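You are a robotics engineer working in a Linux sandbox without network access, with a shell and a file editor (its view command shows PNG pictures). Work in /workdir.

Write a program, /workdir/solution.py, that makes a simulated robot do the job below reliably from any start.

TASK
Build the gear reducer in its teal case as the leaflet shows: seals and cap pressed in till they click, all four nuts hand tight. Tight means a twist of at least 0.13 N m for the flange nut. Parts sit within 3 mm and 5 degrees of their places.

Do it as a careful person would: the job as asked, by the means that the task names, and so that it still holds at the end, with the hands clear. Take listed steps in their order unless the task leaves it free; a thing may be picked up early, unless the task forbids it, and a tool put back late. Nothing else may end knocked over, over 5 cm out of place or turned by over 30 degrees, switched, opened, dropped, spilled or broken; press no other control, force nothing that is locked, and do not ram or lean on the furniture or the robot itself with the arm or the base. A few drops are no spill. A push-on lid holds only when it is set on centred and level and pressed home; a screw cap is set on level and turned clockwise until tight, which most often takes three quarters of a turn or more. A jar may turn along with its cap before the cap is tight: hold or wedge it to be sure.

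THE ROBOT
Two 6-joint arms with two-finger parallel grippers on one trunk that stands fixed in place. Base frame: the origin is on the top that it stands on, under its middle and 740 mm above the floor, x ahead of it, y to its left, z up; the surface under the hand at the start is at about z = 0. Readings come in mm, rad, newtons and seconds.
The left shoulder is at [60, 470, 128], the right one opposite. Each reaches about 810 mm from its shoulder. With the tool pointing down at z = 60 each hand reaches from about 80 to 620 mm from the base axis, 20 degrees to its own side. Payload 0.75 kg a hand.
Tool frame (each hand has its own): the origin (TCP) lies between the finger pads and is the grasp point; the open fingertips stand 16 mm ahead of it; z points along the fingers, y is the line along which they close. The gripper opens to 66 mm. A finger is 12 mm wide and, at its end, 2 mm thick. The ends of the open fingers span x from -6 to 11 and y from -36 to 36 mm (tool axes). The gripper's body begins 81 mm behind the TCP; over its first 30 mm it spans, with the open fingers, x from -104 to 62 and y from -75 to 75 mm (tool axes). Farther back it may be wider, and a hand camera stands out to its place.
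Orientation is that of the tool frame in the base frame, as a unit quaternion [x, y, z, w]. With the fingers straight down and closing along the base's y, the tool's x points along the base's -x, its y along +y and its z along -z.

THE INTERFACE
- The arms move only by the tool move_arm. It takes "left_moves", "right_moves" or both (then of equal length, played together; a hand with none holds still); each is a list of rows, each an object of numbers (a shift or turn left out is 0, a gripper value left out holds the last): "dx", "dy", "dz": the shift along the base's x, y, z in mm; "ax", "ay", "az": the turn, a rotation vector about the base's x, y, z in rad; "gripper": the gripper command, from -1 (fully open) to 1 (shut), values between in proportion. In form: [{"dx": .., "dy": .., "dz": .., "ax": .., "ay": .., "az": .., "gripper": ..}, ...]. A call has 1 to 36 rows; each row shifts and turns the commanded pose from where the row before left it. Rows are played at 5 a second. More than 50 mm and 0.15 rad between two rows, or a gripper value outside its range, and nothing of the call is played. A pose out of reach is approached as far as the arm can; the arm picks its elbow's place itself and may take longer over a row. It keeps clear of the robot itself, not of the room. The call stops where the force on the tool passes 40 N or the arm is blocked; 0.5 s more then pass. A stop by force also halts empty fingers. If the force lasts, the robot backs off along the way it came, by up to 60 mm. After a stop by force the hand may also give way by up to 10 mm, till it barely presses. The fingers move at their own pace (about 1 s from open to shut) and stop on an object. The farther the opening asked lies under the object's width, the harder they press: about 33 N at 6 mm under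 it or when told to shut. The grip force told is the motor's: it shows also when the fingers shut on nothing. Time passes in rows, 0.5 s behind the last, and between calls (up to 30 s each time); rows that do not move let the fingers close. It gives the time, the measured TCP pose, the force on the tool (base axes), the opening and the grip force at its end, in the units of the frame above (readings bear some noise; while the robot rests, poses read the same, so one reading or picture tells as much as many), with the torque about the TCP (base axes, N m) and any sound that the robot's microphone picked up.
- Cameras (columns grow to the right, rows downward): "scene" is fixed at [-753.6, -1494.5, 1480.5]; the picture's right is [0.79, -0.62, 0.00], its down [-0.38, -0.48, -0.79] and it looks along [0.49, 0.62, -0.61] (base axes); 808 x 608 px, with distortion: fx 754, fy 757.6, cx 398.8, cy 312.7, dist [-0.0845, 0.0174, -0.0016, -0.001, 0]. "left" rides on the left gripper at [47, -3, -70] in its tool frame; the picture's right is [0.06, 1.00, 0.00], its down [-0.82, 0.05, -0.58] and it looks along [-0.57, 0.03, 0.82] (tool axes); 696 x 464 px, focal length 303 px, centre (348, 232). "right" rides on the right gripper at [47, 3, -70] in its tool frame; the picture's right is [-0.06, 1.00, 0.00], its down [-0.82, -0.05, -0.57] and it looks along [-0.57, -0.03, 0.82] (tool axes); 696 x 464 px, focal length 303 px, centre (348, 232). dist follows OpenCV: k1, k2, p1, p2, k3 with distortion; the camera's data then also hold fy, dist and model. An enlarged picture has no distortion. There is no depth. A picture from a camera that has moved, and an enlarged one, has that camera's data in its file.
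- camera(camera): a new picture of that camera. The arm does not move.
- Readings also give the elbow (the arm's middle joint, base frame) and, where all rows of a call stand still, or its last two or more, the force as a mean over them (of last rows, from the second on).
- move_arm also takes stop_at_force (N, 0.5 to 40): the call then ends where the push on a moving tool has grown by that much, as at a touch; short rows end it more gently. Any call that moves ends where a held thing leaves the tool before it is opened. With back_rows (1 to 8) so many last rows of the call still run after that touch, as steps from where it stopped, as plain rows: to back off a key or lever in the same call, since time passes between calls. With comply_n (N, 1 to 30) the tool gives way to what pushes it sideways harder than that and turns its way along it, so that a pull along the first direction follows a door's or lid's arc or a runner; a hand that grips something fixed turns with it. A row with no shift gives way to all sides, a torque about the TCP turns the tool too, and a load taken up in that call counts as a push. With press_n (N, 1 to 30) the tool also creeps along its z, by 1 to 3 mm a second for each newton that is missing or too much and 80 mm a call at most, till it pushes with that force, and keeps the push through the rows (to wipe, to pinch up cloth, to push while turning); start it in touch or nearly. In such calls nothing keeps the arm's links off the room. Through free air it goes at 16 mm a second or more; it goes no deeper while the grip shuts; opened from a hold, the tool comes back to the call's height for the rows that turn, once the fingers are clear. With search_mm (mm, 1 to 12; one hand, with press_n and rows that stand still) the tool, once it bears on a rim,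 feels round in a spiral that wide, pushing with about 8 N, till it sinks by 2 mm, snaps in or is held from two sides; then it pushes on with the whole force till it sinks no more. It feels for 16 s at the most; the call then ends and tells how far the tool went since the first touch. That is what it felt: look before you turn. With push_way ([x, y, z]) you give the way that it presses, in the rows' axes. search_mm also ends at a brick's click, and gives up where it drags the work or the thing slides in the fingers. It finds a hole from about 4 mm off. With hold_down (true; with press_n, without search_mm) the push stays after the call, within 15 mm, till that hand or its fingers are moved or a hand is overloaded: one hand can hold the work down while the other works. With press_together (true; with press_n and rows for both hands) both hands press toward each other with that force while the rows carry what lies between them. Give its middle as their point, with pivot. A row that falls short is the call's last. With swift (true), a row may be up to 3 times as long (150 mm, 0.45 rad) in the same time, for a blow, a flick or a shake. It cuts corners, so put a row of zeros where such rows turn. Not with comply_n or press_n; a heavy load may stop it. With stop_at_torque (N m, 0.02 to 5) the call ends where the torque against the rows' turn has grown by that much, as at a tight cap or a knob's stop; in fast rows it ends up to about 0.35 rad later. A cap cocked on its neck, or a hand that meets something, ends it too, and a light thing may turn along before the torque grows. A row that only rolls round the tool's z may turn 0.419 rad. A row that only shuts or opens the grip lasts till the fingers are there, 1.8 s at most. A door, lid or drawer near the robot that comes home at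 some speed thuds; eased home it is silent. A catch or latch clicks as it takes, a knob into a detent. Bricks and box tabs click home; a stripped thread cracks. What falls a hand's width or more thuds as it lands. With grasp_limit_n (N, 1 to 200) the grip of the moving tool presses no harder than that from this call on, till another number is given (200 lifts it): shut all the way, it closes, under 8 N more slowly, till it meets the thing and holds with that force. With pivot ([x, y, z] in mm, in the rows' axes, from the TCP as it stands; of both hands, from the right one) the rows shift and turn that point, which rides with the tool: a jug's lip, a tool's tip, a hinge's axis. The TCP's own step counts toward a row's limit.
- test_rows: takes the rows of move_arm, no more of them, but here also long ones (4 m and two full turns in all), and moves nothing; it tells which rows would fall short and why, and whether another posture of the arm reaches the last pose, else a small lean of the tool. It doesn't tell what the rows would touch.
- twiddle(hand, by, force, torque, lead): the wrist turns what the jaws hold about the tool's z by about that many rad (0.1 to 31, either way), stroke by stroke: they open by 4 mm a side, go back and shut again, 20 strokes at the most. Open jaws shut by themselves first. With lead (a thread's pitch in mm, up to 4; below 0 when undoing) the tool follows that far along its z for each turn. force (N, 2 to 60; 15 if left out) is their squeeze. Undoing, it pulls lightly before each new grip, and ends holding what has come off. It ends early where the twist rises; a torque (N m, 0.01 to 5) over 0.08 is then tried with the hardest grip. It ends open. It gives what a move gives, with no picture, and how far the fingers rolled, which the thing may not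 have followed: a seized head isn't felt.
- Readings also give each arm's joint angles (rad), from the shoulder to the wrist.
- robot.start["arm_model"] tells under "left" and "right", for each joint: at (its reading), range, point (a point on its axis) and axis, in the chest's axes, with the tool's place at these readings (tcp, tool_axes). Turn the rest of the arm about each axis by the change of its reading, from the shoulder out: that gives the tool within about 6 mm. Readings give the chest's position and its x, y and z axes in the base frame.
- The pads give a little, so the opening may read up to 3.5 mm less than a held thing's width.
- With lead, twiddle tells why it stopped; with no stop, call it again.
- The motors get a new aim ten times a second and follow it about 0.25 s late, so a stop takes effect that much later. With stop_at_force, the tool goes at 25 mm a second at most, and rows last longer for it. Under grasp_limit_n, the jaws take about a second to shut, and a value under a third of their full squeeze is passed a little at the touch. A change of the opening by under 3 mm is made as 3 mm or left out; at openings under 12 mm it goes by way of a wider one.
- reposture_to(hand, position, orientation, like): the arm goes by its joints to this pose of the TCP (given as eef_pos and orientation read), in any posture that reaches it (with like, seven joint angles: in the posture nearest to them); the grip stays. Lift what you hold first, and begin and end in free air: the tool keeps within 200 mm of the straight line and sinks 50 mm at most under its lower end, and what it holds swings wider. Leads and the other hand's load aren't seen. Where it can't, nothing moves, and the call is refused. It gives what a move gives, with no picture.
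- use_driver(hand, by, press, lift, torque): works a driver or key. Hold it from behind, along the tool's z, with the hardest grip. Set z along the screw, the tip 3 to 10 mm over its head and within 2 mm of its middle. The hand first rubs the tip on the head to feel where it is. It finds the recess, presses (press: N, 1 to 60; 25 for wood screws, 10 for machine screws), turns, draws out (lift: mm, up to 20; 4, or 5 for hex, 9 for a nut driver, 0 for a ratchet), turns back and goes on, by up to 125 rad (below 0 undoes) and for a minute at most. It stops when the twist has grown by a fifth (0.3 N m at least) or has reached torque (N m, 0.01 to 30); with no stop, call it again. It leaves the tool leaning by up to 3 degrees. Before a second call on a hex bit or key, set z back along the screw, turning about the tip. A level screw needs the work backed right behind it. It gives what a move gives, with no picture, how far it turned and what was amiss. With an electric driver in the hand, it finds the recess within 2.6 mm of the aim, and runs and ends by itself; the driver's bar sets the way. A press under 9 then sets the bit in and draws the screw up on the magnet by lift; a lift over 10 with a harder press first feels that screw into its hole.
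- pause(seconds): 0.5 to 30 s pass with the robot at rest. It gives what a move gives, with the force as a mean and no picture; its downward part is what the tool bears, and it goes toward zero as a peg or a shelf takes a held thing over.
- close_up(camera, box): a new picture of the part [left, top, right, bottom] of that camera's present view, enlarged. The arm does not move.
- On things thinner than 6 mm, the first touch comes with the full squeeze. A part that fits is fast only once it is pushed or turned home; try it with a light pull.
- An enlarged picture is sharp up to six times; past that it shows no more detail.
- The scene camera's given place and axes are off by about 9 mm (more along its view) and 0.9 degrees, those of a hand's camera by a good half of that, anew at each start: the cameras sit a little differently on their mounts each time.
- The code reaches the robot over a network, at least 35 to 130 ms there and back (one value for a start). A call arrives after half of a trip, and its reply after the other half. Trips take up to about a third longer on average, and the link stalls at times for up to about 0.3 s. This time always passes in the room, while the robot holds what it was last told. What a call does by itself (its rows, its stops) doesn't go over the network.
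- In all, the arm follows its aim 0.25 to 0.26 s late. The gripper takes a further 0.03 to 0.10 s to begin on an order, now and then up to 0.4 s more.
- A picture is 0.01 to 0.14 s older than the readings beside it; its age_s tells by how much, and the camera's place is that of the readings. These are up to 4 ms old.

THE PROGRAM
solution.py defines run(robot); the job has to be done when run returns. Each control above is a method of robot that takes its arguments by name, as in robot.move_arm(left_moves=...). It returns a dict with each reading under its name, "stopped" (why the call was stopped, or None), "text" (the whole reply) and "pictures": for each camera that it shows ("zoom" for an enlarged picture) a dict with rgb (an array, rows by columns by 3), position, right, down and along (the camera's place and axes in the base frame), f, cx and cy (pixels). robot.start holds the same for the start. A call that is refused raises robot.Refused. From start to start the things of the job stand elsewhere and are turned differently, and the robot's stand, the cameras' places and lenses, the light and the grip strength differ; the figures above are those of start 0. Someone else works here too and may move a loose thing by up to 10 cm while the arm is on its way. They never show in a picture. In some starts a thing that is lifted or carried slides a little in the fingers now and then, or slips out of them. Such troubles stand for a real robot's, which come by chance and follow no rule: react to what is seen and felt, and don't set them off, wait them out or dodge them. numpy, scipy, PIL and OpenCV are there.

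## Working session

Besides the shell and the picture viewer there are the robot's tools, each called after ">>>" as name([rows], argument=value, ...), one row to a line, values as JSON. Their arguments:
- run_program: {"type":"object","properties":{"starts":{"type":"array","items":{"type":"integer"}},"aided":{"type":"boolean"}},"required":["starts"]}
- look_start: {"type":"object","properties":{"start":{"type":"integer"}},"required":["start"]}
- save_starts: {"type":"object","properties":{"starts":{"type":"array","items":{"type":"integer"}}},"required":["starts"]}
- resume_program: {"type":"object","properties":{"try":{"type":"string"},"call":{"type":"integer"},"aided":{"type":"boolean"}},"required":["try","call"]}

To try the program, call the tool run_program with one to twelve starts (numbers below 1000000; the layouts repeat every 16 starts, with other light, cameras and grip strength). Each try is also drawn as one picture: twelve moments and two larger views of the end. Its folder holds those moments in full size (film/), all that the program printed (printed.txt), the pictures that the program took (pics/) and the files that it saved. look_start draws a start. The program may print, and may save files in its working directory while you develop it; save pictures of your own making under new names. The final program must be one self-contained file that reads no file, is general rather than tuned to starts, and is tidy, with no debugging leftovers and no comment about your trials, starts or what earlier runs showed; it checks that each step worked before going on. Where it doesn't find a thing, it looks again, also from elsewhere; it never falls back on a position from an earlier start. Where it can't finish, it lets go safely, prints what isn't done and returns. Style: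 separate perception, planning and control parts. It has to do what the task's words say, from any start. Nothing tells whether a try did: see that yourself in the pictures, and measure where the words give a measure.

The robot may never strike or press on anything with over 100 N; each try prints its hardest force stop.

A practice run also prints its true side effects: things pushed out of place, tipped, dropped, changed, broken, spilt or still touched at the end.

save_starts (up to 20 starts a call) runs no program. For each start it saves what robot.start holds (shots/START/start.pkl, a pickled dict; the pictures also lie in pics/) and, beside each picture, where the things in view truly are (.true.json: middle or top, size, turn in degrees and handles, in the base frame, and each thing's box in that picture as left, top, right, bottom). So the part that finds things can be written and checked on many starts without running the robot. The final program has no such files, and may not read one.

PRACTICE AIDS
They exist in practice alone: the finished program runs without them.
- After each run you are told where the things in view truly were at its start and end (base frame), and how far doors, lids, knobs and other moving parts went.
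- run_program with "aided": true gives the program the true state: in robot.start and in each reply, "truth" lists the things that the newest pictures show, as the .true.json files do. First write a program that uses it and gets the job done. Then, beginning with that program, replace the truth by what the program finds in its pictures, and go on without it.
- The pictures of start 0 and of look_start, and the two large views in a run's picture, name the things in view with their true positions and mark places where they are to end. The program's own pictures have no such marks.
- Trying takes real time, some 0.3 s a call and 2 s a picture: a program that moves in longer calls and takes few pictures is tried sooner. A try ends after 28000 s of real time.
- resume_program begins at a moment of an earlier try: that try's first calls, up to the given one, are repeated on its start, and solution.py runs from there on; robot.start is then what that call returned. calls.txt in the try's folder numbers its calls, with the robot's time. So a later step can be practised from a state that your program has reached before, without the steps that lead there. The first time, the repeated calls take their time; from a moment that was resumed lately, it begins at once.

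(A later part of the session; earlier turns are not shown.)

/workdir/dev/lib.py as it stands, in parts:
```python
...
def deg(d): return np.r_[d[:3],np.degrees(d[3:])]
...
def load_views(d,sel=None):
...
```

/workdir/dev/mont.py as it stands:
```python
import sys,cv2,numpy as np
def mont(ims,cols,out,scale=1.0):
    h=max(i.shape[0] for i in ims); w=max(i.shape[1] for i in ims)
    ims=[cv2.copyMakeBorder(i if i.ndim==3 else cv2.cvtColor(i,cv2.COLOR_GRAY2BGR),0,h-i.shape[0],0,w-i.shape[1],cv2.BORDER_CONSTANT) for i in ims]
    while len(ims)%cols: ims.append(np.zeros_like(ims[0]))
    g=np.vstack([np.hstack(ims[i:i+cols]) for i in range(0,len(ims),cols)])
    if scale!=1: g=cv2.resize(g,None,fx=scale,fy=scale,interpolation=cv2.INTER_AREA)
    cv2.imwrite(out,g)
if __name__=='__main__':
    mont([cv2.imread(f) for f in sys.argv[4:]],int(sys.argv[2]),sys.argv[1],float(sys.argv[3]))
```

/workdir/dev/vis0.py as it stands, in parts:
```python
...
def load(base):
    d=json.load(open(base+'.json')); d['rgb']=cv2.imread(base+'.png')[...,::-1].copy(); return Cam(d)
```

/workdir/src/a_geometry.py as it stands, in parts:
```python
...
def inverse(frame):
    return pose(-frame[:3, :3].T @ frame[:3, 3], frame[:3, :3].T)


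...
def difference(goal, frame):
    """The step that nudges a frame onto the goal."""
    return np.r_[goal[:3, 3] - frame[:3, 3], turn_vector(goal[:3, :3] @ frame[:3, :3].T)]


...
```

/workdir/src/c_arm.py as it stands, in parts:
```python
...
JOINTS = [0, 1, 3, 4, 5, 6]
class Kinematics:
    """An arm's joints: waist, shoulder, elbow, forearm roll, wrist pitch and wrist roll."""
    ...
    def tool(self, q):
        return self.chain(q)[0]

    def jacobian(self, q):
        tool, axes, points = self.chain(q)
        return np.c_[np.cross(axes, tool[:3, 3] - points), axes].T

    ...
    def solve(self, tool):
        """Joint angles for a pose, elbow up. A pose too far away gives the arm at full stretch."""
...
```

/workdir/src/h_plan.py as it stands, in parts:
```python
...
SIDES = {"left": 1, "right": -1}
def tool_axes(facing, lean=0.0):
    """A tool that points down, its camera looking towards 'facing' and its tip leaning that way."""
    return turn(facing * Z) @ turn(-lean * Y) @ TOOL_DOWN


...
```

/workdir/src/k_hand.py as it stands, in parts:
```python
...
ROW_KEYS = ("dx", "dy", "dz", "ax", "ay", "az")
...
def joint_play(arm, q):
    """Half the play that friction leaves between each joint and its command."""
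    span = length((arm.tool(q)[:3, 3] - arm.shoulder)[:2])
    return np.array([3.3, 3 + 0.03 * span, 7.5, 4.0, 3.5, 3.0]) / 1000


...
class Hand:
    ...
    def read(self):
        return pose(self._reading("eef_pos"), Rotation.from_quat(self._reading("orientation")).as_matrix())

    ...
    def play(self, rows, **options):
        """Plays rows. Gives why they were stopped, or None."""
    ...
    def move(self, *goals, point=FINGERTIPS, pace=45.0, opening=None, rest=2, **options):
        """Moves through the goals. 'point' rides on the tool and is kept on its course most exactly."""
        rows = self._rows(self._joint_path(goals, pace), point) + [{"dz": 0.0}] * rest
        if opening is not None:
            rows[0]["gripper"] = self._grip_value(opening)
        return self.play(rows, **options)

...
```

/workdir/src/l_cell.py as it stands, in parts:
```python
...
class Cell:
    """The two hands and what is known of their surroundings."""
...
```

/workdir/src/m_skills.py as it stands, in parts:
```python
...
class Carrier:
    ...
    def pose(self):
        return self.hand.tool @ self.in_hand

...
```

```bash
cd /workdir; cat src/l_cell.py src/m_skills.py dev/exp1.py dev/devtools.py dev/lib.py dev/show.py dev/b.sh dev/build.sh
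```

```text
# ======================================================================================
# CONTROL: looking round and calibrating
# ======================================================================================

CLEAR_LEVEL = 165.0


class Cell:
    """The two hands and what is known of their surroundings."""

    def __init__(self, robot):
        self.link = Link(robot)
        chest = np.array(robot.start["chest position"])
        self.calibration = Calibration({side: Kinematics(robot.start["arm_model"][side], chest) for side in SIDES})
        self.hands = {side: Hand(self.link, side, self.calibration) for side in SIDES}

    @property
    def case(self):
        return self.calibration.case()

    def park(self, hand):
        """Takes a hand to its own side, out of the other one's way."""
        goal = pose([330, hand.arm.shoulder[1] * 0.88, 260], tool_axes(0))
        if length(difference(goal, hand.tool)[:3]) > 30:
            hand.travel(goal, CLEAR_LEVEL + 30)

    def take(self, side):
        """Gives one hand the bench."""
        self.park(self.hands["left" if side == "right" else "right"])
        return self.hands[side]

    def calibrate_fingers(self, hand):
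        for index, opening in enumerate((WIDEST, 48, 32)):
            hand.grip(opening)
            view = hand.look(carry(hand.tool, [[20, -48, TIP], [-30, 48, 0]]))
            fit = fit_fingers(view, 0 if index else 14)
            if fit.share < 0.5 or not self.calibration.learn_fingers(view, fit):
                raise Trouble(f"the {hand.side} camera does not show its fingers as expected")

    def sweep(self, hand):
        """Pictures of one half of the bench from high up."""
        views = []
        y = hand.arm.shoulder[1] * (0.4 if hand.side == "left" else 0.6)
        for x, lean in ((400, 0.3), (370, 0.0), (230, -0.05), (110, -0.1)):
            hand.travel(within_reach(hand.arm, pose([x, y, 300], tool_axes(0, lean))), CLEAR_LEVEL, opening=WIDEST)
            views.append(hand.look())
        return views

    def calibrate_arm(self, hand, spins):
        """Looks at the empty case in several postures and learns the arm's errors from it."""
        learned = 0
        postures = [(250, 0, 0), (235, -0.9, 0.1), (250, -0.4, 0.45), (235, 0.9, 0.1), (300, 0.4, -0.15), (225, 0, 0.2)]
        for distance, swing, lean in postures:
            hand.travel(viewpoint(hand, carry(self.case, [0, -12, 40]), distance, swing, lean), CLEAR_LEVEL - 25)
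            view = hand.look()
            if learned:
                start = best_shifts(view, empty_case, self.case, 8, 2)[0]
                fit = fit_shape(view, empty_case, start, spread(10, 3), [4, 3, 2, 1.5, 1, 1])
            else:
                fit = search_case(view, self.case, spins, 60 if len(spins) > 1 else 36)
                if len(spins) > 1 and fit.share > 0.42:
                    self.calibration.rough_case = pose(self.case[:3, 3], turn(heading(fit.pose[:3, 0]) * Z))
            learned += fit.share > 0.42 and self.calibration.learn_case(view, fit)
            note("case", hand.side, round(fit.share, 2), learned)
        if learned < 3:
            raise Trouble(f"the {hand.side} camera does not find the case")

    def look_round(self):
        """Calibrates both arms and gives pictures of the whole bench."""
        views = []
        for side in SIDES:
            hand = self.take(side)
            views += self.sweep(hand)
            self.calibrate_fingers(hand)
        rough = spot_case([self.calibration.place(view) for view in views])
        if rough is None:
            raise Trouble("the case is not in sight")
        self.calibration.rough_case = pose(rough)
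        for side, spins in (("right", np.arange(0, 2 * np.pi, rad(15))), ("left", [0.0])):
            hand = self.take(side)
            hand.grip(WIDEST)
            self.calibrate_arm(hand, spins)
        return [self.calibration.place(view) for view in views]

# ======================================================================================
# CONTROL: handling parts
# ======================================================================================


class Slipped(Trouble):
    """A part is no longer between the fingers."""


class Carrier:
    """A hand that deals with one part."""

    def __init__(self, cell, bench, item, hold):
        self.bench, self.item, self.hold, self.grip = bench, item, hold, hold.grip
        self.hand = cell.take(hold.side)
        self.in_hand = inverse(hold.grasp)
        self.offset = np.eye(4)

    @property
    def pose(self):
        return self.hand.tool @ self.in_hand

    @property
    def level(self):
        """The height at which the tool carries the part over everything."""
        return CLEAR_LEVEL - TIP + self.in_hand[2, 3]

    def sight(self, reach):
        """Measures the part where it stands."""
        view = self.hand.look(np.vstack([self.item.hull + (reach + 4) * way for way in (X, -X, Y, -Y)]))
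        fit = measure_on_table(view, self.item, reach)
        note("sight", self.item.part.name, round(fit.share, 2), deg(difference(fit.pose, self.item.pose)))
        if fit.share < 0.35:
            raise Trouble(f"the {self.item.part.name} is not where it was")
        self.item.pose = fit.pose

    def pick(self):
        hand, item, grip = self.hand, self.item, self.grip
        over = item.part.height - grip.low
        hand.travel(within_reach(hand.arm, raised(item.pose @ self.hold.grasp, over + 35)), CLEAR_LEVEL, opening=WIDEST)
        self.sight(9)
        hand.move(raised(item.pose @ self.hold.grasp, over + 12), pace=25)
        self.sight(2)
        hand.grip(grip.width + 2 * grip.room)
        goal = item.pose @ self.hold.grasp
        hand.move(raised(goal, min(over, 8) + 3), pace=15)
        hand.settle(raised(goal, min(over, 8) + 3), carry(goal, TIP * Z))
        hand.move(goal, pace=10)
        hand.settle(goal, sideways=1.5, upward=1.0, tries=2)
        note("at grasp", deg(difference(hand.tool, goal)))
        hand.grip(0, grasp_limit_n=grip.force)
        note("gripped", hand.opening, grip.width, deg(difference(hand.tool, goal)))
        self.in_hand = inverse(hand.tool) @ item.pose
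        self.in_hand[1, 3] = inverse(self.hold.grasp)[1, 3]
        self.check_grip()
        hand.move(raised(hand.tool, 25), pace=15)

    def check_grip(self):
        if not -5 < self.hand.opening - self.grip.width < 3:
            raise Slipped(f"the {self.item.part.name} is not between the fingers")

    def measure(self):
        """Measures the part in the fingers."""
        self.check_grip()
        view = self.hand.look(np.vstack([carry(self.pose, self.item.part.hull) + 7 * way for way in (X, -X, Y, -Y)]))
        fit = measure_in_hand(view, self.item.part, self.pose)
        before = self.in_hand
        if fit.share > 0.3:
            self.in_hand = inverse(view.tool) @ fit.pose
        note("in hand", round(fit.share, 2), fit.matched, deg(difference(self.in_hand, before)), "from plan", deg(difference(self.in_hand, inverse(self.hold.grasp))))

    def measure_case(self):
        fit = measure_assembly(self.hand.look(), self.bench, [Item(self.item.part, self.pose)])
        self.offset = fit.pose @ inverse(self.bench.case.pose)
        note("case seen", round(fit.share, 2), fit.matched, deg(difference(self.offset @ self.target, self.target)))

    def goal(self, height):
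        return raised(self.offset @ self.target, height) @ inverse(self.in_hand)

    def miss(self):
        """The part's pose seen from its seat."""
        return difference(self.pose, self.offset @ self.target)

    def line_up(self, height, **tolerances):
        goal = self.goal(height)
        done = self.hand.settle(goal, carry(goal, self.in_hand[:3, 3]), **tolerances)
        note("lined up", done, deg(self.miss()))
        return done

    def bring(self, seat):
        """Carries the part to just above the place where it enters its seat."""
        hand = self.hand
        self.target = spun(seat.pose, self.hold.set_down - self.hold.taken)
        self.measure()
        hand.travel(within_reach(hand.arm, self.goal(seat.entry + 60)), self.level, pace=40)
        self.measure()
        self.measure_case()
        self.line_up(seat.entry + 60, sideways=2, upward=20, tries=1)
        hand.move(self.goal(seat.entry + 14), pace=15)
        self.measure()
        self.measure_case()
        self.line_up(seat.entry + 14, sideways=1.5, upward=5)
        hand.move(self.goal(seat.entry + 3), pace=10)
        self.line_up(seat.entry + 3)

    def let_go(self):
        hand = self.hand
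        hand.grip(hand.opening + 5)
        hand.move(raised(hand.tool, 30), pace=15)

def best_item(cell, bench, part, seat):
    plans=[(plan_hold(bench, cell.calibration.arms, i, seat), i) for i in bench.loose if i.part is part]
    hold,item=max(plans,key=lambda p:p[0].merit if p[0] else -99)
    note('PLAN',part.name,item.place,hold.side,hold.grip.aside,np.degrees([hold.lean,hold.taken,hold.set_down]),hold.merit)
    return item,hold
def run(robot):
    state=restore(robot)
    if state is None:
        cell=Cell(robot); DEV['tag']='round'; cell.look_round(); bench=true_bench(cell.case)
        pickle.dump((cell.calibration.state,cell.calibration.covariance,cell.calibration.rough_case),open('cal.pkl','wb'))
        checkpoint((cell,bench))
    else: cell,bench=state
    for part,y in ((LARGE_BEARING,OUTPUT),(SMALL_BEARING,LAY),(SMALL_BEARING,INPUT)):
        DEV['tag']=part.name
        seat=Seat(bench.in_case(y,15),9,3)
        item,hold=best_item(cell,bench,part,seat)
        c=Carrier(cell,bench,item,hold); c.pick(); c.bring(seat); h=c.hand
        note('cmd-read',deg(difference(h.aim,h.read)))
        h.press(8,search_mm=3); note('pressed',deg(c.miss()),h.force)
        r0=h.read; h.play([{'dz':0.}]*3); note('zero rows',deg(difference(h.read,r0)),h.force)
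        c.measure(); note('miss',deg(c.miss())); tell()
        h.grip(h.opening+5); r0=h.read; h.play([{'dz':10.}]*3); note('up 30',deg(difference(h.read,r0)))
        h.move(raised(h.tool,30),pace=15); note('sag',deg(h.sag))
        h.look(); tell()
        bench.loose.remove(item); item.pose=seat.pose; bench.fitted.append(item)
        checkpoint((cell,bench))

# ---- development only
import pickle, time, sys, traceback, os
np.set_printoptions(precision=2, suppress=True, linewidth=200)
DEV = dict(pics=0, tag='', cell=None, calls=0, t0=time.time(), T={})
PARTS = {v.name: v for v in list(globals().values()) if isinstance(v, Part)}
NAMES={'small ball bearing':SMALL_BEARING,'large ball bearing':LARGE_BEARING,'small oil seal':SMALL_SEAL,'large oil seal':LARGE_SEAL,'blind cap':CAP,'spacer sleeve':SLEEVE,'hollow output shaft':HOLLOW_SHAFT,'input pinion shaft':PINION,'layshaft gear':LAYSHAFT,'bronze output wheel':WHEEL,'green gasket':GASKET,'gear case cover':COVER,'flange nut':NUT}
def note(*words):
    cell = DEV['cell']
    with open('notes.txt', 'a') as f:
        print('%4.0f %4.0f c%d p%d' % (time.time() - DEV['t0'], cell.link.readings['clock'] if cell else 0, DEV['calls'], DEV['pics']), *words, file=f)
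def deg(d): return np.r_[d[:3], np.degrees(d[3:])]
def thin(view):
    return dict(jpg=cv2.imencode('.jpg', view.rgb, [1, 97, cv2.IMWRITE_JPEG_SAMPLING_FACTOR, cv2.IMWRITE_JPEG_SAMPLING_FACTOR_444])[1], f=view.f, centre=view.centre, read=view.read, pose=view.pose, side=view.side, tool_read=view.tool_read, tool=view.tool, opening=view.opening)
_look, _init, _fit_shape = Hand.look, Cell.__init__, fit_shape
def look(self, *a, **k):
    view = _look(self, *a, **k); view.number = DEV['pics']
    with open('views.pkl', 'ab') as f:
        pickle.dump(dict(thin(view), n=DEV['pics'], tag=DEV['tag'], case=self.calibration.case(), state=self.calibration.state, truth=DEV.get('truth')), f)
    return view
def fit_shape(views, shape, *a, **k):
    fit = _fit_shape(views, shape, *a, **k)
    for view in views if isinstance(views, list) else [views]:
        if hasattr(view, 'number'):
            with open('fits.pkl', 'ab') as f:
                pickle.dump((view.number, getattr(shape, 'name', 'case'), fit.matched, fit.share, fit.pose, view.project(seen_outline(view, shape, fit.pose).points).astype(np.float32)), f)
    return fit
def call(self, name, **k):
    r = self.readings = getattr(self.robot, name)(**k); DEV['calls'] += 1
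    with open('replies.txt', 'a') as f:
        print('#%d' % DEV['calls'], name, {a: (len(b) if 'moves' in a else b) for a, b in k.items()}, '\n', r['text'], file=f)
    extra = [l for l in r['text'].split('\n') if l.strip() and not l.startswith(('clock', 'left_', 'right_', 'chest', 'left joints', 'right joints', 'truth'))]
    if extra or r.get('stopped'): note('  >>', name, r.get('stopped'), ' | '.join(extra)[:400])
    DEV['now'] = r.get('truth')
    return r
def picture(self, camera, box=None):
    reply = self.robot.camera(camera=camera) if box is None else self.robot.close_up(camera=camera, box=box)
    DEV['calls'] += 1; DEV['pics'] += 1; DEV['now'] = DEV['truth'] = reply.get('truth')
    for t in DEV['truth'] or []: DEV['T'][(t['name'], tuple(t['centre']))] = t
    return reply["pictures"][camera if box is None else "zoom"]
def init(self, robot):
    _init(self, robot); DEV['cell'] = self
Hand.look, Link.call, Link.picture, Cell.__init__ = look, call, picture, init
def tell(near=None, within=150):
    near = DEV['cell'].case[:3, 3] if near is None else near
    note('TRUTH', '; '.join('%s %s t%s y%s z%s' % (t['name'], t['centre'], t['tilt'], t['yaw'], t['foot_top_z']) for t in DEV['now'] or [] if length(np.array(t['centre'][:2]) - near[:2]) < within))
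class Saver(pickle.Pickler):
    def persistent_id(self, o):
        if isinstance(o, Part): return ('part', o.name)
        if isinstance(o, Link): return ('link',)
        if isinstance(o, Grip): return next(('grip', p.name, i) for p in PARTS.values() for i, g in enumerate(p.grips) if g is o)
class Loader(pickle.Unpickler):
    def persistent_load(self, k): return self.link if k[0] == 'link' else PARTS[k[1]] if k[0] == 'part' else PARTS[k[1]].grips[k[2]]
    def find_class(self, m, n): return globals()[n] if n in globals() and not m.startswith('numpy') else super().find_class(m, n)
def checkpoint(state, name=''):
    import types; m = types.ModuleType(__name__); m.__dict__.update(globals()); sys.modules[__name__] = m
    with open('ck_%d.pkl' % DEV['calls'], 'wb') as f: Saver(f).dump((state, DEV['cell'], DEV['calls'], DEV['pics'], DEV['cell'].link.readings['clock']))
    note('CHECKPOINT', name, DEV['calls'])
def restore(robot):
    if robot.start['clock'] < 0.5: return None
    with open(open('/workdir/dev/resume.txt').read().strip(), 'rb') as f:
        loader = Loader(f); loader.link = Link(robot); state, DEV['cell'], DEV['calls'], DEV['pics'], clock = loader.load()
    note('RESUMED', clock, robot.start['clock']); return state
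def true_bench(case):
    L = []
    for (n, c), t in DEV['T'].items():
        p = NAMES.get(n)
        if p is None or any(i.part is p and length(i.place[:2] - c[:2]) < 20 for i in L): continue
        F = pose([c[0], c[1], t['foot_top_z'][0]], turn(Z * rad(t['yaw'] + (90 if p in (GASKET, COVER) else -90))))
        L.append(Item(p, F @ pose([0, 12 * (p in (GASKET, COVER)), 0])))
    g = [i for i in L if i.part is GASKET][0]
    return Bench(case, L, [Item(MAST, pose([-10, 0, 0])), Item(PEDESTAL, pose([60, 470, 0])), Item(PEDESTAL, pose([60, -470, 0])), Item(RACK, case @ pose([92, -268, 0])), Item(TRAY, raised(g.pose, -10)), Item(LEAFLET, case @ pose([148, -10, 0], turn(LEAFLET_LEAN * Y)))])
import sys,pickle,time,glob,json; sys.path.insert(0,'/workdir/dev')
for f in sorted(glob.glob('/workdir/src/*.py')): exec(compile(open(f).read(),f,'exec'))
from mont import mont
np.set_printoptions(precision=2,suppress=True,linewidth=200)
def draw(v,shape,F,col=(0,255,255),im=None,k=1):
    if im is None: im=cv2.resize(v.rgb[...,::-1],None,fx=k,fy=k,interpolation=cv2.INTER_CUBIC)
    for u in v.project(seen_outline(v,shape,F).points): cv2.circle(im,tuple((((u+.5)*k-.5)*16).astype(int)),14,col,-1,cv2.LINE_AA,4)
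    return im
def oldview(e):
    h=e['hand']; r=e['r']
    return View(e['pic'],h,pose(r[h+'_eef_pos'],Rotation.from_quat(r[h+'_orientation']).as_matrix()),r[h+'_gripper_width'])
def deg(d): return np.r_[d[:3],np.degrees(d[3:])]
def note(*a): print(*a)
def load_views(d,sel=None):
    out=[]
    with open(f'/workdir/runs/{d}/views.pkl','rb') as f:
        while True:
            try: e=pickle.load(f)
            except EOFError: break
            if sel and not sel(e): continue
            R=e['read']; v=View(dict(rgb=cv2.imdecode(e['jpg'],1),f=e['f'],cx=e['centre'][0],cy=e['centre'][1],position=R[:3,3],right=R[:3,0],down=R[:3,1],along=R[:3,2]),e['side'],e['tool_read'],e['opening'])
            v.pose,v.tool,v.e=e['pose'],e['tool'],e
            for c in finger_hulls(v.opening): v.hide(carry(v.tool,c),int(v.f/60))
            out.append(v)
    return out
def load_cal(d):
    s=pickle.load(open('/workdir/shots/0/start.pkl','rb'))
    C=Calibration({h:Kinematics(s['arm_model'][h],np.array([0,0,128.])) for h in SIDES}); C.state,C.covariance,C.rough_case=pickle.load(open(f'/workdir/runs/{d}/cal.pkl','rb')); return C
def label(im,t):
    im=np.ascontiguousarray(im); cv2.putText(im,str(t),(5,20),0,.7,(255,0,255),2); return im
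# usage: show.py run regex(n or tag) cols scale [raw]
exec(open('/workdir/dev/lib.py').read())
import re,os
d,pat,cols=sys.argv[1],sys.argv[2],int(sys.argv[3])
if '-' in pat and pat.replace('-','').replace(',','').isdigit():
    pat='|'.join(str(n) for r in pat.split(',') for n in range(int(r.split('-')[0]),int(r.split('-')[-1])+1))
pat=pat.replace(',','|')
fits={}
if os.path.exists(f'/workdir/runs/{d}/fits.pkl') and len(sys.argv)<6:
    with open(f'/workdir/runs/{d}/fits.pkl','rb') as f:
        while True:
            try: e=pickle.load(f)
            except EOFError: break
            o=fits.setdefault(e[0],{})
            if e[1] not in o or e[2]>o[e[1]][2]: o[e[1]]=e
ims=[]
for v in load_views(d,lambda e:re.fullmatch(pat,str(e['n'])) or re.fullmatch(pat,e['tag'])):
    im=np.ascontiguousarray(v.rgb[...,::-1]); t=''
    for k,e in enumerate(fits.get(v.e['n'],{}).values()):
        t+=' %.2f'%e[3]
        for u in e[5]: cv2.circle(im,tuple((u*16).astype(int)),18,[(255,0,255),(0,255,255),(0,255,0),(255,255,0)][k%4],-1,cv2.LINE_AA,4)
    ims.append(label(im,f"{v.e['n']} {v.e['tag']}{t}"))
mont(ims,cols,'/workdir/pics/a.png',float(sys.argv[4]) if len(sys.argv)>4 else 1); print(len(ims))
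#!/bin/bash
# dev build: src + devtools + experiment
cd /workdir; dev/build.sh dev/devtools.py "$@" && python3 -m pyflakes solution.py 2>/dev/null | grep -v 'redefinition\|imported but' | head
#!/bin/bash
# usage: build.sh [extra files appended]
cd /workdir
cat src/*.py "$@" > solution.py
python3 -m py_compile solution.py && wc -l solution.py
```

View /workdir/start0/pics/000_scene.png

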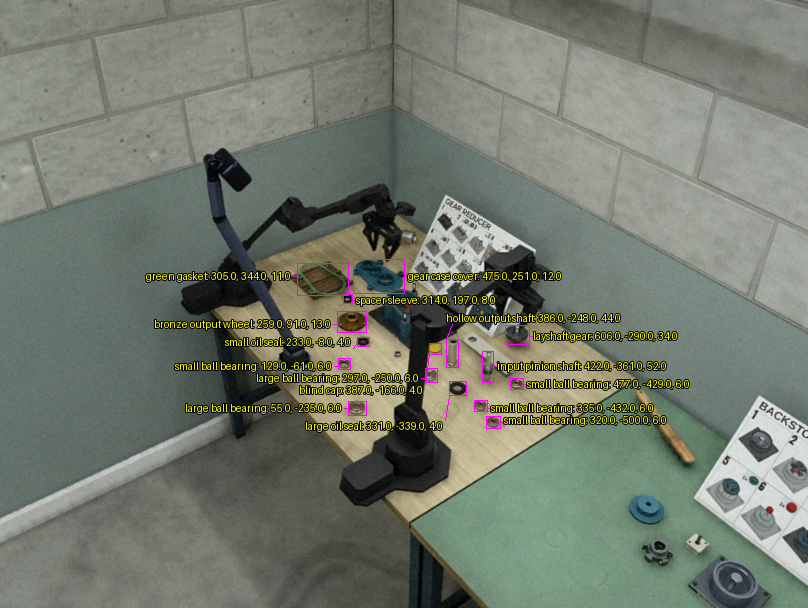

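```bash
cd /workdir; cat dev/exp_settle.py dev/an_settle.py dev/exp_step.py; cat > dev/exp_id.py <<'E'

def run(robot):
    cell=Cell(robot); h=cell.hands['right']; arm=h.arm
    rng=np.random.default_rng(int(robot.start['left_eef_pos'][0]*10))
    h.move(pose([415,-100,140],tool_axes(0.7)) if False else pose([500,-300,170],tool_axes(0.3)))
    log=[]
    q0=arm.solve(h.read); P=joint_play(arm,q0)
    def rows_for(qs,start):
        out=[];last=arm.tool(start)
        for q in qs:
            a=arm.tool(q); out.append(dict(zip(ROW_KEYS,map(float,difference(a,last))))); last=a
        return out
    now=arm.solve(h.read); h.play(rows_for([now],now+h.bearing*P)+[{'dz':0.}]*3)
    for k in range(150):
        mode=k//10%3
        now=arm.solve(h.read)
        s=rng.uniform(1,9,6)/1000*np.where(rng.random(6)<0.5+np.clip((q0-now)*15,-.4,.4),1,-1)
        s[1]=0
        s*=rng.random(6)<0.8
        edge=now+s+np.sign(s)*P
        qs=[[edge]*2+[now+s],[edge]*5+[now+s],[now+np.sign(s)*P+s*f for f in (0,.25,.5,.75,1,1)]+[now+s]][mode]
        h.play(rows_for(qs,now))
        log.append((mode,s,arm.solve(h.read)-now,now))
    pickle.dump((P,log),open('id.pkl','wb'))
E
dev/b.sh dev/exp_id.py
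```

```text
def run(robot):
    cell=Cell(robot); rng=np.random.default_rng(int(abs(robot.start['right_eef_pos'][0])*10)); log=[]
    for side in ('right','left'):
        h=cell.take(side); n=0
        while n<9:
            P=np.array([rng.uniform(100,460),rng.uniform(-200,150) if side=='right' else rng.uniform(-60,250),rng.uniform(135,150)])
            G=pose(P,tool_axes(heading(P-h.arm.shoulder)+rng.uniform(-1,1),rng.choice([0,0,.1,.25,.4])))
            if not(reachable(h.arm,G,12) and reachable(h.arm,raised(G,15),8)) or (n%3 and h.arm.stretch(G)>50): continue
            n+=1; out=radial(heading(P-h.arm.shoulder)); R=turn(Z*heading(out))
            def rec(tag,height,c0=None):
                d=difference(h.tool,raised(G,height)); e=(carry(h.tool,FINGERTIPS)-carry(raised(G,height),FINGERTIPS))@R
                log.append((tag,np.r_[e,np.degrees(length(d[3:])),DEV['calls']-(c0 or DEV['calls'])],h.arm.stretch(G)))
            h.travel(within_reach(h.arm,raised(G,50)),200); rec('far',50)
            h.move(raised(G,15),pace=15); rec('15',15)
            c=DEV['calls']; h.settle(raised(G,15),sideways=1.5,upward=4,askew=.7); rec('15s',15,c)
            h.move(raised(G,3),pace=6); rec('3',3)
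            c=DEV['calls']; h.settle(raised(G,3),sideways=.5,upward=1.5,askew=1.3); rec('3s',3,c)
            for k in (1,-1,-3):
                h.shift(carry(raised(G,k),FINGERTIPS)-carry(h.tool,FINGERTIPS),pace=2,rest=1); rec('d%d'%k,k)
    pickle.dump(log,open('log.pkl','wb'))
import pickle,sys,glob,numpy as np
np.set_printoptions(precision=2,suppress=True,linewidth=200)
L=sum([pickle.load(open(f,'rb')) for f in glob.glob(f'/workdir/runs/{sys.argv[1]}_*/log.pkl')],[])
for tag in dict.fromkeys(l[0] for l in L):
    for name,sel in (('near',lambda s:s<50),('mid ',lambda s:s>=50)):
        A=np.array([l[1] for l in L if l[0]==tag and sel(l[2])]); print('%4s'%tag,name,len(A),'mean',A.mean(0),'sd',A.std(0),'max',abs(A).max(0))

def run(robot):
    cell=Cell(robot); h=cell.take('right'); log=[]
    az=0.0; G=pose(h.arm.shoulder*(1,1,0)+400*radial(az)+160*Z,tool_axes(az,0.05)); h.travel(G,170); cell.link.call('pause',seconds=2)
    def rec(tag):
        r=cell.link.readings; log.append(dict(tag=tag,read=h.read,q=np.array(r['right_joint angles'])[JOINTS],F=r['right_wrist_force'],M=r['right_torque'],t=r['clock']))
    q=h.arm.solve(h.read); aim=h.arm.tool(q)
    def to(qq,n=2):
        nonlocal aim
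        new=h.arm.tool(qq); d=difference(new,aim); aim=new; return [dict(zip(ROW_KEYS,map(float,d/n)))]*n
    def centre():
        h.play(sum([to(q+(-.72)**k*np.array([12,40,25,20,20,12])/1000) for k in range(9)],[])+to(q)); rec('x'); cell.link.call('pause',seconds=2); rec('x')
    for tag,f in (('pause',None),('zero',lambda k:[{'dz':0.}]),('zero8',lambda k:[{'dz':0.}]*8),('tiny',lambda k:[{'dy':.01*(-1)**k}]),('small',lambda k:[{'dy':.5*(-1)**k}]),('small+rest',lambda k:[{'dy':.5*(-1)**k}]+[{'dz':0.}]*3),('tiny8',lambda k:[{'dy':.01*(-1)**k}]*8)):
        centre()
        for k in range(12):
            h.play(f(k)) if f else cell.link.call('pause',seconds=.6); rec(tag)
    pickle.dump(log,open('log.pkl','wb'))
1626 solution.py
```

>>> run_program(starts=[0,1], aided=true)

```text
start 0: the program ran to its end; ended at 248 s after 152 calls; force stops 0; side effects: none; picture: runs/017_start0/film.png
truly, at the start (base frame, mm): small ball bearing middle [320.0, -500.0, 6.0], turned 29.0 degrees; small ball bearing middle [129.0, -61.0, 6.0], turned 150.0 degrees; large ball bearing middle [55.0, -235.0, 6.0], turned 141.0 degrees; small ball bearing middle [335.0, -432.0, 6.0], turned 107.0 degrees; small ball bearing middle [477.0, -429.0, 6.0], turned -178.0 degrees; large ball bearing middle [297.0, -250.0, 6.0], turned 170.0 degrees; hollow output shaft middle [386.0, -248.0, 44.0], turned -135.0 degrees; input pinion shaft middle [422.0, -361.0, 52.0], turned 72.0 degrees; layshaft gear middle [606.0, -290.0, 34.0], turned -9.0 degrees; bronze output wheel middle [259.0, 91.0, 13.0], turned 167.0 degrees; spacer sleeve middle [314.0, 197.0, 8.0], turned -45.0 degrees; green gasket middle [305.0, 344.0, 11.0], turned -90.0 degrees; gear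 case cover middle [475.0, 251.0, 12.0], turned -90.0 degrees; small oil seal middle [233.0, -8.0, 4.0], turned 39.0 degrees; blind cap middle [387.0, -166.0, 4.0], turned -168.0 degrees; large oil seal middle [331.0, -339.0, 4.0], turned -169.0 degrees
truly, at the end (base frame, mm): small ball bearing middle [320.0, -500.0, 6.0], turned 29.0 degrees; small ball bearing middle [129.0, -61.0, 6.0], turned 150.0 degrees; large ball bearing middle [55.0, -235.0, 6.0], turned 141.0 degrees; small ball bearing middle [335.0, -432.0, 6.0], turned 107.0 degrees; small ball bearing middle [477.0, -429.0, 6.0], turned -178.0 degrees; large ball bearing middle [297.0, -250.0, 6.0], turned 170.0 degrees; hollow output shaft middle [386.0, -248.0, 44.0], turned -135.0 degrees; input pinion shaft middle [422.0, -361.0, 52.0], turned 72.0 degrees; layshaft gear middle [606.0, -290.0, 34.0], turned -9.0 degrees; bronze output wheel middle [259.0, 91.0, 13.0], turned 167.0 degrees; spacer sleeve middle [314.0, 197.0, 8.0], turned -45.0 degrees; green gasket middle [305.0, 344.0, 11.0], turned -90.0 degrees; gear case cover middle [475.0, 251.0, 12.0], turned -90.0 degrees; small oil seal middle [233.0, -8.0, 4.0], turned 39.0 degrees; blind cap middle [387.0, -166.0, 4.0], turned -168.0 degrees; large oil seal middle [331.0, -339.0, 4.0], turned -169.0 degrees

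start 1: the program ran to its end; ended at 249 s after 152 calls; force stops 0; side effects: none; picture: runs/017_start1/film.png
truly, at the start (base frame, mm): small ball bearing middle [218.0, -321.0, 6.0], turned -48.0 degrees; small ball bearing middle [91.0, -186.0, 6.0], turned 10.0 degrees; large ball bearing middle [189.0, -414.0, 6.0], turned -106.0 degrees; small ball bearing middle [231.0, 17.0, 6.0], turned -39.0 degrees; small ball bearing middle [77.0, -124.0, 6.0], turned -49.0 degrees; large ball bearing middle [297.0, -187.0, 6.0], turned 86.0 degrees; input pinion shaft middle [577.0, -307.0, 52.0], turned 108.0 degrees; layshaft gear middle [415.0, -478.0, 34.0], turned 163.0 degrees; bronze output wheel middle [181.0, 151.0, 13.0], turned -154.0 degrees; spacer sleeve middle [231.0, -53.0, 8.0], turned -171.0 degrees; green gasket middle [305.0, 344.0, 11.0], turned -90.0 degrees; gear case cover middle [475.0, 251.0, 12.0], turned -90.0 degrees; small oil seal middle [299.0, -252.0, 4.0], turned -109.0 degrees; blind cap middle [393.0, -191.0, 4.0], turned 27.0 degrees; large oil seal middle [417.0, -311.0, 4.0], turned 18.0 degrees; flange nut middle [107.0, 3.0, 6.0], turned 139.0 degrees
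truly, at the end (base frame, mm): small ball bearing middle [218.0, -321.0, 6.0], turned -48.0 degrees; small ball bearing middle [91.0, -186.0, 6.0], turned 10.0 degrees; large ball bearing middle [189.0, -414.0, 6.0], turned -106.0 degrees; small ball bearing middle [231.0, 17.0, 6.0], turned -39.0 degrees; small ball bearing middle [77.0, -124.0, 6.0], turned -49.0 degrees; large ball bearing middle [297.0, -187.0, 6.0], turned 86.0 degrees; input pinion shaft middle [577.0, -307.0, 52.0], turned 108.0 degrees; layshaft gear middle [415.0, -478.0, 34.0], turned 163.0 degrees; bronze output wheel middle [181.0, 151.0, 13.0], turned -154.0 degrees; spacer sleeve middle [231.0, -53.0, 8.0], turned -171.0 degrees; green gasket middle [305.0, 344.0, 11.0], turned -90.0 degrees; gear case cover middle [475.0, 251.0, 12.0], turned -90.0 degrees; small oil seal middle [299.0, -252.0, 4.0], turned -109.0 degrees; blind cap middle [393.0, -191.0, 4.0], turned 27.0 degrees; large oil seal middle [417.0, -311.0, 4.0], turned 18.0 degrees; flange nut middle [107.0, 3.0, 6.0], turned 139.0 degrees
```

```bash
cd /workdir; cat > dev/an_id.py <<'E'
import pickle,sys,glob,numpy as np
np.set_printoptions(precision=2,suppress=True,linewidth=200)
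for f in sorted(glob.glob(f'/workdir/runs/{sys.argv[1]}_*/id.pkl')):
    P,L=pickle.load(open(f,'rb')); print(f,P*1000)
    M=np.array([l[0] for l in L]); S=np.array([l[1] for l in L])*1000; D=np.array([l[2] for l in L])*1000
    prev=np.zeros_like(S)
    for k in range(1,len(S)): prev[k]=np.where(S[k-1]!=0,np.sign(S[k-1]),prev[k-1])
    for j in range(6):
        for m in range(3):
            a=(M==m)&(S[:,j]!=0); z=(M==m)&(S[:,j]==0)
            if a.sum()<5: print(j,m,'still sd %.2f'%D[z,j].std()); continue
            e=(D[a,j]-S[a,j])*np.sign(S[a,j]); same=prev[a,j]==np.sign(S[a,j])
            print(j,m,'same %.2f+-%.2f  rev %.2f+-%.2f  still sd %.2f'%(e[same].mean(),e[same].std(),e[~same].mean(),e[~same].std(),D[z,j].std()))
E
python3 dev/an_id.py 017
```

```text
/workdir/runs/017_start0/id.pkl [ 3.3  17.21  7.5   4.    3.5   3.  ]
0 0 same -0.06+-2.03  rev 0.92+-2.04  still sd 0.80
0 1 same 0.19+-2.30  rev 1.65+-2.25  still sd 1.17
0 2 same 0.27+-1.71  rev 1.97+-1.75  still sd 1.49
1 0 still sd 1.06
1 1 still sd 1.00
1 2 still sd 1.00
2 0 same 0.87+-5.57  rev 0.48+-3.81  still sd 3.53
2 1 same 1.80+-5.78  rev 3.16+-4.92  still sd 2.90
2 2 same -0.93+-4.01  rev 3.98+-5.10  still sd 2.32
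3 0 same 1.28+-2.74  rev 0.55+-3.53  still sd 2.64
3 1 same -0.40+-2.66  rev 2.83+-2.40  still sd 0.98
3 2 same 0.14+-2.36  rev 0.64+-2.62  still sd 1.40
4 0 same 0.73+-5.00  rev 1.50+-3.97  still sd 4.50
4 1 same 0.10+-3.70  rev 2.93+-5.02  still sd 3.17
4 2 same -0.63+-3.59  rev 2.59+-4.68  still sd 2.40
5 0 same 0.10+-2.50  rev 0.87+-2.57  still sd 1.41
5 1 same 0.23+-3.61  rev 1.28+-3.39  still sd 2.33
5 2 same -0.00+-2.24  rev 1.55+-3.36  still sd 2.21
/workdir/runs/017_start1/id.pkl [ 3.3 17.2  7.5  4.   3.5  3. ]
0 0 same -0.53+-1.61  rev 0.03+-1.55  still sd 0.50
0 1 same -0.06+-1.47  rev 0.69+-1.83  still sd 0.39
0 2 same -0.69+-2.58  rev 0.86+-1.69  still sd 1.07
1 0 still sd 1.12
1 1 still sd 1.20
1 2 still sd 1.04
2 0 same 1.44+-4.80  rev 2.57+-4.79  still sd 1.86
2 1 same 0.10+-4.13  rev 1.55+-4.44  still sd 0.91
2 2 same -0.04+-4.70  rev 2.21+-5.09  still sd 2.95
3 0 same 0.27+-1.71  rev 1.28+-2.28  still sd 1.00
3 1 same 0.26+-2.47  rev 2.14+-2.13  still sd 1.42
3 2 same 1.18+-3.20  rev 2.83+-2.10  still sd 2.69
4 0 same -1.54+-3.53  rev 1.10+-4.15  still sd 2.30
4 1 same -0.31+-3.59  rev 2.77+-5.04  still sd 3.75
4 2 same 0.56+-4.65  rev 3.96+-4.26  still sd 3.37
5 0 same 0.76+-2.95  rev 1.84+-3.41  still sd 1.74
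5 1 same 0.69+-2.81  rev 0.83+-2.78  still sd 2.27
5 2 same 0.82+-4.25  rev 2.49+-2.21  still sd 2.82
```

```bash
cd /workdir; cat > dev/an_id2.py <<'E'
exec(open('/workdir/dev/lib.py').read())
s=pickle.load(open('/workdir/shots/0/start.pkl','rb')); arm=Kinematics(s['arm_model']['right'],np.array([0,0,128.]))
for f in sorted(glob.glob(f'/workdir/runs/{sys.argv[1]}_*/id.pkl')):
    P,L=pickle.load(open(f,'rb'))
    S=np.array([l[1] for l in L]); D=np.array([l[2] for l in L]); Q=np.array([l[3] for l in L])
    E=(D-S)*1000
    print(np.corrcoef(E.T))
    print('lag1',[round(np.corrcoef(E[1:,j],E[:-1,j])[0,1],2) for j in range(6)])
    C=np.array([arm.jacobian(q)@e/1000 for q,e in zip(Q,E)]); C[:,3:]*=1000
    print('cart sd',C.std(0))
    off=(Q-Q[0]-np.r_[np.zeros((1,6)),np.cumsum(S,0)[:-1]])*1000
    print('offset sd',off.std(0)); print(off[::4,:].round(1).T)
E
python3 dev/an_id2.py 017; grep -A22 '^#20 ' runs/017_start0/replies.txt | cut -c1-200
```

```text
[[ 1.   -0.03 -0.03 -0.47 -0.14  0.49]
 [-0.03  1.   -0.49 -0.    0.37  0.04]
 [-0.03 -0.49  1.   -0.03 -0.44  0.08]
 [-0.47 -0.   -0.03  1.    0.08 -0.35]
 [-0.14  0.37 -0.44  0.08  1.   -0.11]
 [ 0.49  0.04  0.08 -0.35 -0.11  1.  ]]
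lag1 [np.float64(-0.41), np.float64(-0.46), np.float64(-0.36), np.float64(-0.42), np.float64(-0.48), np.float64(-0.48)]
cart sd [1.   0.98 1.35 3.15 4.82 2.72]
offset sd [1.86 3.83 4.77 2.14 3.64 2.38]
[[  0.   -2.6  -2.7   0.6  -4.4  -6.3  -1.3  -5.1  -0.3   0.8  -3.5  -4.    0.3   0.1  -0.9  -2.   -0.5  -2.8   0.4   0.6  -3.2   1.2  -3.1  -0.    0.3  -2.1  -1.6  -4.1  -2.3  -2.9  -5.7  -4.1
   -1.8  -4.1  -4.4  -2.7  -1.9  -5.1]
 [  0.   -0.6  -2.   -3.7  -5.4  -6.  -10.3 -10.7 -11.2 -10.4 -12.  -12.1 -13.9 -13.2 -15.  -14.2 -13.1 -14.9 -14.2 -15.1 -13.5 -14.3 -15.7 -13.6 -12.7 -14.4 -13.5 -12.4 -12.  -12.2 -13.3 -13.3
  -11.9 -14.6 -12.2 -13.  -13.8 -13.1]
 [  0.    0.2   3.    4.2   2.9   9.3   5.8   8.    9.7   7.    9.   -4.3   0.5   6.1   8.8   4.5  10.6  11.3   8.1   2.9   5.3  -0.3   6.7   1.4   1.2  11.6   3.   -8.7  -1.6   2.1   9.9   2.5
   -4.    4.5  -3.8   8.7   3.6  10.3]
 [  0.    1.8  -4.1  -2.6   1.5  -3.4  -1.5   0.8  -0.1  -0.2   0.2  -1.9  -1.4   1.6  -0.4  -2.6  -2.2   1.8   1.3  -2.7  -2.6   2.4   1.2  -1.8  -5.3  -2.6  -2.9   3.   -2.2   1.1   3.4   2.1
   -5.4  -2.4  -4.4  -5.   -2.5  -2.2]
 [  0.    4.    7.2  -1.5   4.2   2.   -1.5   3.9   1.7   2.4   5.1   9.5   4.1  -2.5   4.3   2.5   2.7  -0.7   4.6  -2.6   1.6   1.6   5.3   2.1   7.7  -1.6   3.1  11.1   7.5   4.9   2.1   3.8
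    7.8   6.3   4.7  -0.   -0.6   6.5]
 [  0.   -3.6  -5.2  -4.9  -6.8  -4.6  -6.3  -5.   -1.1  -3.8  -5.4  -9.5  -0.5  -6.7  -4.   -4.1   0.4  -6.4  -4.8   0.7  -4.7  -3.1  -7.6  -7.5  -2.6  -3.5  -0.8  -8.7  -6.5  -6.7  -6.   -5.3
   -6.8  -4.4  -9.3  -3.   -4.3  -9.7]]
[[ 1.   -0.13  0.09 -0.15  0.04  0.34]
 [-0.13  1.   -0.44 -0.01  0.46  0.06]
 [ 0.09 -0.44  1.   -0.04 -0.65 -0.01]
 [-0.15 -0.01 -0.04  1.   -0.04 -0.08]
 [ 0.04  0.46 -0.65 -0.04  1.    0.12]
 [ 0.34  0.06 -0.01 -0.08  0.12  1.  ]]
lag1 [np.float64(-0.36), np.float64(-0.59), np.float64(-0.21), np.float64(-0.41), np.float64(-0.43), np.float64(-0.51)]
cart sd [0.83 0.87 1.2  3.03 3.76 3.13]
offset sd [1.62 3.94 4.2  2.05 3.55 2.58]
[[  0.   -3.1  -2.6  -5.2  -1.3  -2.6  -2.7  -1.7  -3.9  -4.2  -2.5  -2.   -1.5  -2.4  -2.1  -2.8  -1.7  -5.3  -0.3  -0.5  -0.5  -3.   -1.8  -0.5  -1.2  -5.1  -0.9   0.3  -0.5  -0.3  -1.4   0.4
   -1.6   0.9  -2.6   0.4   0.    0.4]
 [  0.   -1.   -2.8  -3.9  -5.3  -7.7  -9.2  -9.6  -9.8 -10.5 -11.5 -11.8 -12.3 -11.7 -11.8 -13.1 -12.3 -13.1 -13.3 -13.2 -14.  -13.2 -12.6 -13.7 -12.5 -13.3 -13.5 -15.1 -14.9 -15.2 -14.2 -13.6
  -13.9 -13.8 -13.7 -14.6 -15.3 -14.2]
 [  0.    5.6   8.5   8.5   6.4  12.6  10.3   4.5  10.6  14.1  11.9   2.8  13.4   1.9   2.   12.6   7.   14.9  12.3  11.3  11.1   9.8   8.    8.9  10.2   4.4  19.2   7.7   1.8  10.9   5.4   5.5
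    6.2   8.4   7.1   7.2  13.    9.4]
 [  0.   -0.5  -3.   -4.8  -2.1  -2.2  -0.1  -3.3   0.6  -2.4  -0.1   1.5   0.1  -1.1  -4.5  -1.7  -0.1  -1.1  -2.8  -4.6  -2.4  -4.   -0.1  -4.   -3.5  -2.7  -0.7  -3.4  -0.3   0.1   0.2  -5.4
   -1.   -1.8  -0.5  -4.1  -4.1  -3.4]
 [  0.    0.6   3.7  -2.8  -2.1  -2.   -1.3   0.2   3.4  -3.6   0.8   2.4   0.2  -0.1  10.9  -4.9   1.4   0.2   0.1   4.9   0.9   5.5   5.6   5.6   3.2   2.4  -4.9   4.8   5.    1.    2.2   6.9
    0.7   3.6   5.4   7.8  -0.    3.5]
 [  0.   -5.6  -4.1  -1.7  -0.8  -3.4  -8.5  -5.6  -7.2  -1.4  -5.1   1.3  -6.8   1.1   2.6   0.   -4.6  -3.   -0.    0.   -4.6  -2.9   1.9   1.6   0.7  -3.   -2.3  -2.7  -3.   -3.6  -3.8  -4.4
    2.    1.5  -0.6  -1.5  -1.8   1.3]]
#20 move_arm {'right_moves': 6} 
 clock: 29.0
left_eef_pos: [350.5, 56.9, 252.2]
left_orientation: [0.0, 1.0, 0.006, -0.005]
left_wrist_force: [1.2, -0.5, -0.6]
left_torque: [-0.01, -0.01, 0.01]
left_gripper_width: 66.0
left_gripper_force: 0.1
left_joint angles: [0.956, 0.709, 0.0, 0.396, 0.002, 2.054, 0.956]
left_elbow: [198.1, 273.1, 317.0]
right_eef_pos: [497.2, -291.3, 166.3]
right_orientation: [-0.158, 0.987, 0.008, -0.006]
right_wrist_force: [1.1, 0.0, -0.2]
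right_torque: [0.05, -0.08, 0.0]
right_gripper_width: 66.0
right_gripper_force: 0.1
right_joint angles: [0.38, 0.412, 0.0, 1.204, 0.017, 1.536, 0.061]
right_elbow: [222.0, -404.9, 379.0]
right joints allow a turn about the tool's z of: [2.967, -2.967]
chest position: [-0.1, 0.1, 128.0]
chest axes: [[1.0, 0.0, 0.0], [0.0, 1.0, 0.0], [0.0, 0.0, 1.0]]
#21 move_arm {'right_moves': 6} 
 clock: 30.8
```

```bash
cd /workdir; cat > dev/an_id3.py <<'E'
exec(open('/workdir/dev/lib.py').read())
import re
s=pickle.load(open('/workdir/shots/0/start.pkl','rb')); arm=Kinematics(s['arm_model']['right'],np.array([0,0,128.]))
print(s['right_joint angles'],s['right_eef_pos'],s['right_orientation'],s['pictures']['right']['position'],s['pictures']['right']['along'])
V=load_views('012_start0')
for side in SIDES:
    M=[inverse(v.tool_read)@v.read for v in V if v.side==side]
    print(side,len(M),np.array([deg(difference(m,M[0])) for m in M]).std(0))
t=open('runs/017_start0/replies.txt').read()
J=np.array([eval(x) for x in re.findall(r'right_joint angles: (.*)',t)])[:,JOINTS]
Pp=np.array([eval(x) for x in re.findall(r'right_eef_pos: (.*)',t)])
P,L=pickle.load(open('runs/017_start0/id.pkl','rb'))
Q=np.array([l[3]+l[2] for l in L]); J=J[2:]
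print(((Q-J)*1000).mean(0),((Q-J)*1000).std(0))
print((J[40:70,1]*1000).round()); print((Q[40:70,1]*1000).round(1))
E
python3 dev/an_id3.py
```

```text
[0.133, 0.066, 0.0, 1.398, -0.002, 1.689, 0.133] [432.1, -420.7, 255.7] [0.001, 1.0, -0.002, -0.005] [ 385.3 -417.4  326.6] [ 0.56 -0.04 -0.82]
left 13 [0.39 0.23 0.27 0.04 0.07 0.09]
right 40 [0.31 0.18 0.32 0.08 0.07 0.05]
[-0.25  0.21 -0.1   0.04 -0.69  0.37] [0.78 0.88 1.43 0.94 1.34 0.97]
[405. 405. 405. 405. 405. 405. 405. 405. 405. 405. 405. 405. 405. 403. 403. 403. 403. 403. 403. 403. 403. 403. 403. 403. 403. 403. 403. 403. 403. 403.]
[405.8 405.3 404.9 405.9 405.3 405.7 405.6 404.1 404.9 406.1 404.4 404.8 403.2 403.6 403.7 403.  403.  402.3 402.8 403.8 403.9 404.3 404.1 404.9 405.3 404.8 404.  403.  403.8 404.2]
```

```bash
cd /workdir; cat >> dev/an_id3.py <<'E'
S=np.array([l[1] for l in L])
E=(np.diff(J,axis=0)-S[1:])*1000
print('step err by J',E.std(0)); print('lag1',[round(np.corrcoef(E[1:,j],E[:-1,j])[0,1],2) for j in range(6)])
for j in range(6): print(j,np.unique((J[:,j]*1000).round())[:30])
R=np.array([difference(arm.tool(q),arm.tool(j)) for q,j in zip(Q,J)]); R[:,3:]*=1000
print('pose-FK',R.mean(0),R.std(0)); print('lag1',[round(np.corrcoef(R[1:,j],R[:-1,j])[0,1],2) for j in range(6)])
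print(np.corrcoef(E.T))
E
python3 dev/an_id3.py | tail -22
```

```text
[0.133, 0.066, 0.0, 1.398, -0.002, 1.689, 0.133] [432.1, -420.7, 255.7] [0.001, 1.0, -0.002, -0.005] [ 385.3 -417.4  326.6] [ 0.56 -0.04 -0.82]
left 13 [0.39 0.23 0.27 0.04 0.07 0.09]
right 40 [0.31 0.18 0.32 0.08 0.07 0.05]
[-0.25  0.21 -0.1   0.04 -0.69  0.37] [0.78 0.88 1.43 0.94 1.34 0.97]
[405. 405. 405. 405. 405. 405. 405. 405. 405. 405. 405. 405. 405. 403. 403. 403. 403. 403. 403. 403. 403. 403. 403. 403. 403. 403. 403. 403. 403. 403.]
[405.8 405.3 404.9 405.9 405.3 405.7 405.6 404.1 404.9 406.1 404.4 404.8 403.2 403.6 403.7 403.  403.  402.3 402.8 403.8 403.9 404.3 404.1 404.9 405.3 404.8 404.  403.  403.8 404.2]
step err by J [2.14 0.52 4.56 2.62 4.13 2.67]
lag1 [np.float64(-0.38), np.float64(-0.13), np.float64(-0.32), np.float64(-0.38), np.float64(-0.45), np.float64(-0.41)]
0 [349. 351. 356. 358. 360. 361. 363. 365. 367. 368. 370. 372. 374. 375. 377. 379. 380. 382. 384. 386. 387. 389. 391. 394. 396.]
1 [403. 405. 407. 408. 410. 412. 414. 415. 417.]
2 [1182. 1185. 1187. 1189. 1190. 1192. 1196. 1197. 1199. 1201. 1203. 1204. 1206. 1208. 1210. 1211. 1213. 1215. 1216. 1218. 1220. 1222. 1223. 1225. 1227. 1229. 1230. 1232. 1234. 1236.]
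3 [-19. -17. -16. -14. -12. -10.  -9.  -7.  -5.  -3.  -2.   0.   2.   3.   5.   7.   9.  10.  12.  14.  16.  17.  19.  21.  24.  28.]
4 [1510. 1511. 1513. 1515. 1517. 1518. 1520. 1522. 1524. 1525. 1527. 1529. 1531. 1532. 1534. 1536. 1538. 1539. 1541. 1543. 1545. 1546. 1548. 1550. 1553. 1555. 1559.]
5 [ 49.  51.  52.  54.  56.  58.  59.  61.  63.  65.  66.  68.  70.  72.  73.  75.  77.  79.  80.  82.  84.  86.  87.  89.  91.  93.  94.  96. 101.]
pose-FK [ 0.2  -0.04 -0.07  0.24 -0.52 -0.63] [0.24 0.34 0.33 0.94 1.17 1.04]
lag1 [np.float64(0.05), np.float64(0.1), np.float64(0.3), np.float64(0.0), np.float64(0.13), np.float64(0.07)]
[[ 1.   -0.02 -0.07 -0.29 -0.16  0.23]
 [-0.02  1.    0.    0.05 -0.09 -0.09]
 [-0.07  0.    1.    0.01 -0.27  0.06]
 [-0.29  0.05  0.01  1.    0.06 -0.16]
 [-0.16 -0.09 -0.27  0.06  1.   -0.09]
 [ 0.23 -0.09  0.06 -0.16 -0.09  1.  ]]
```

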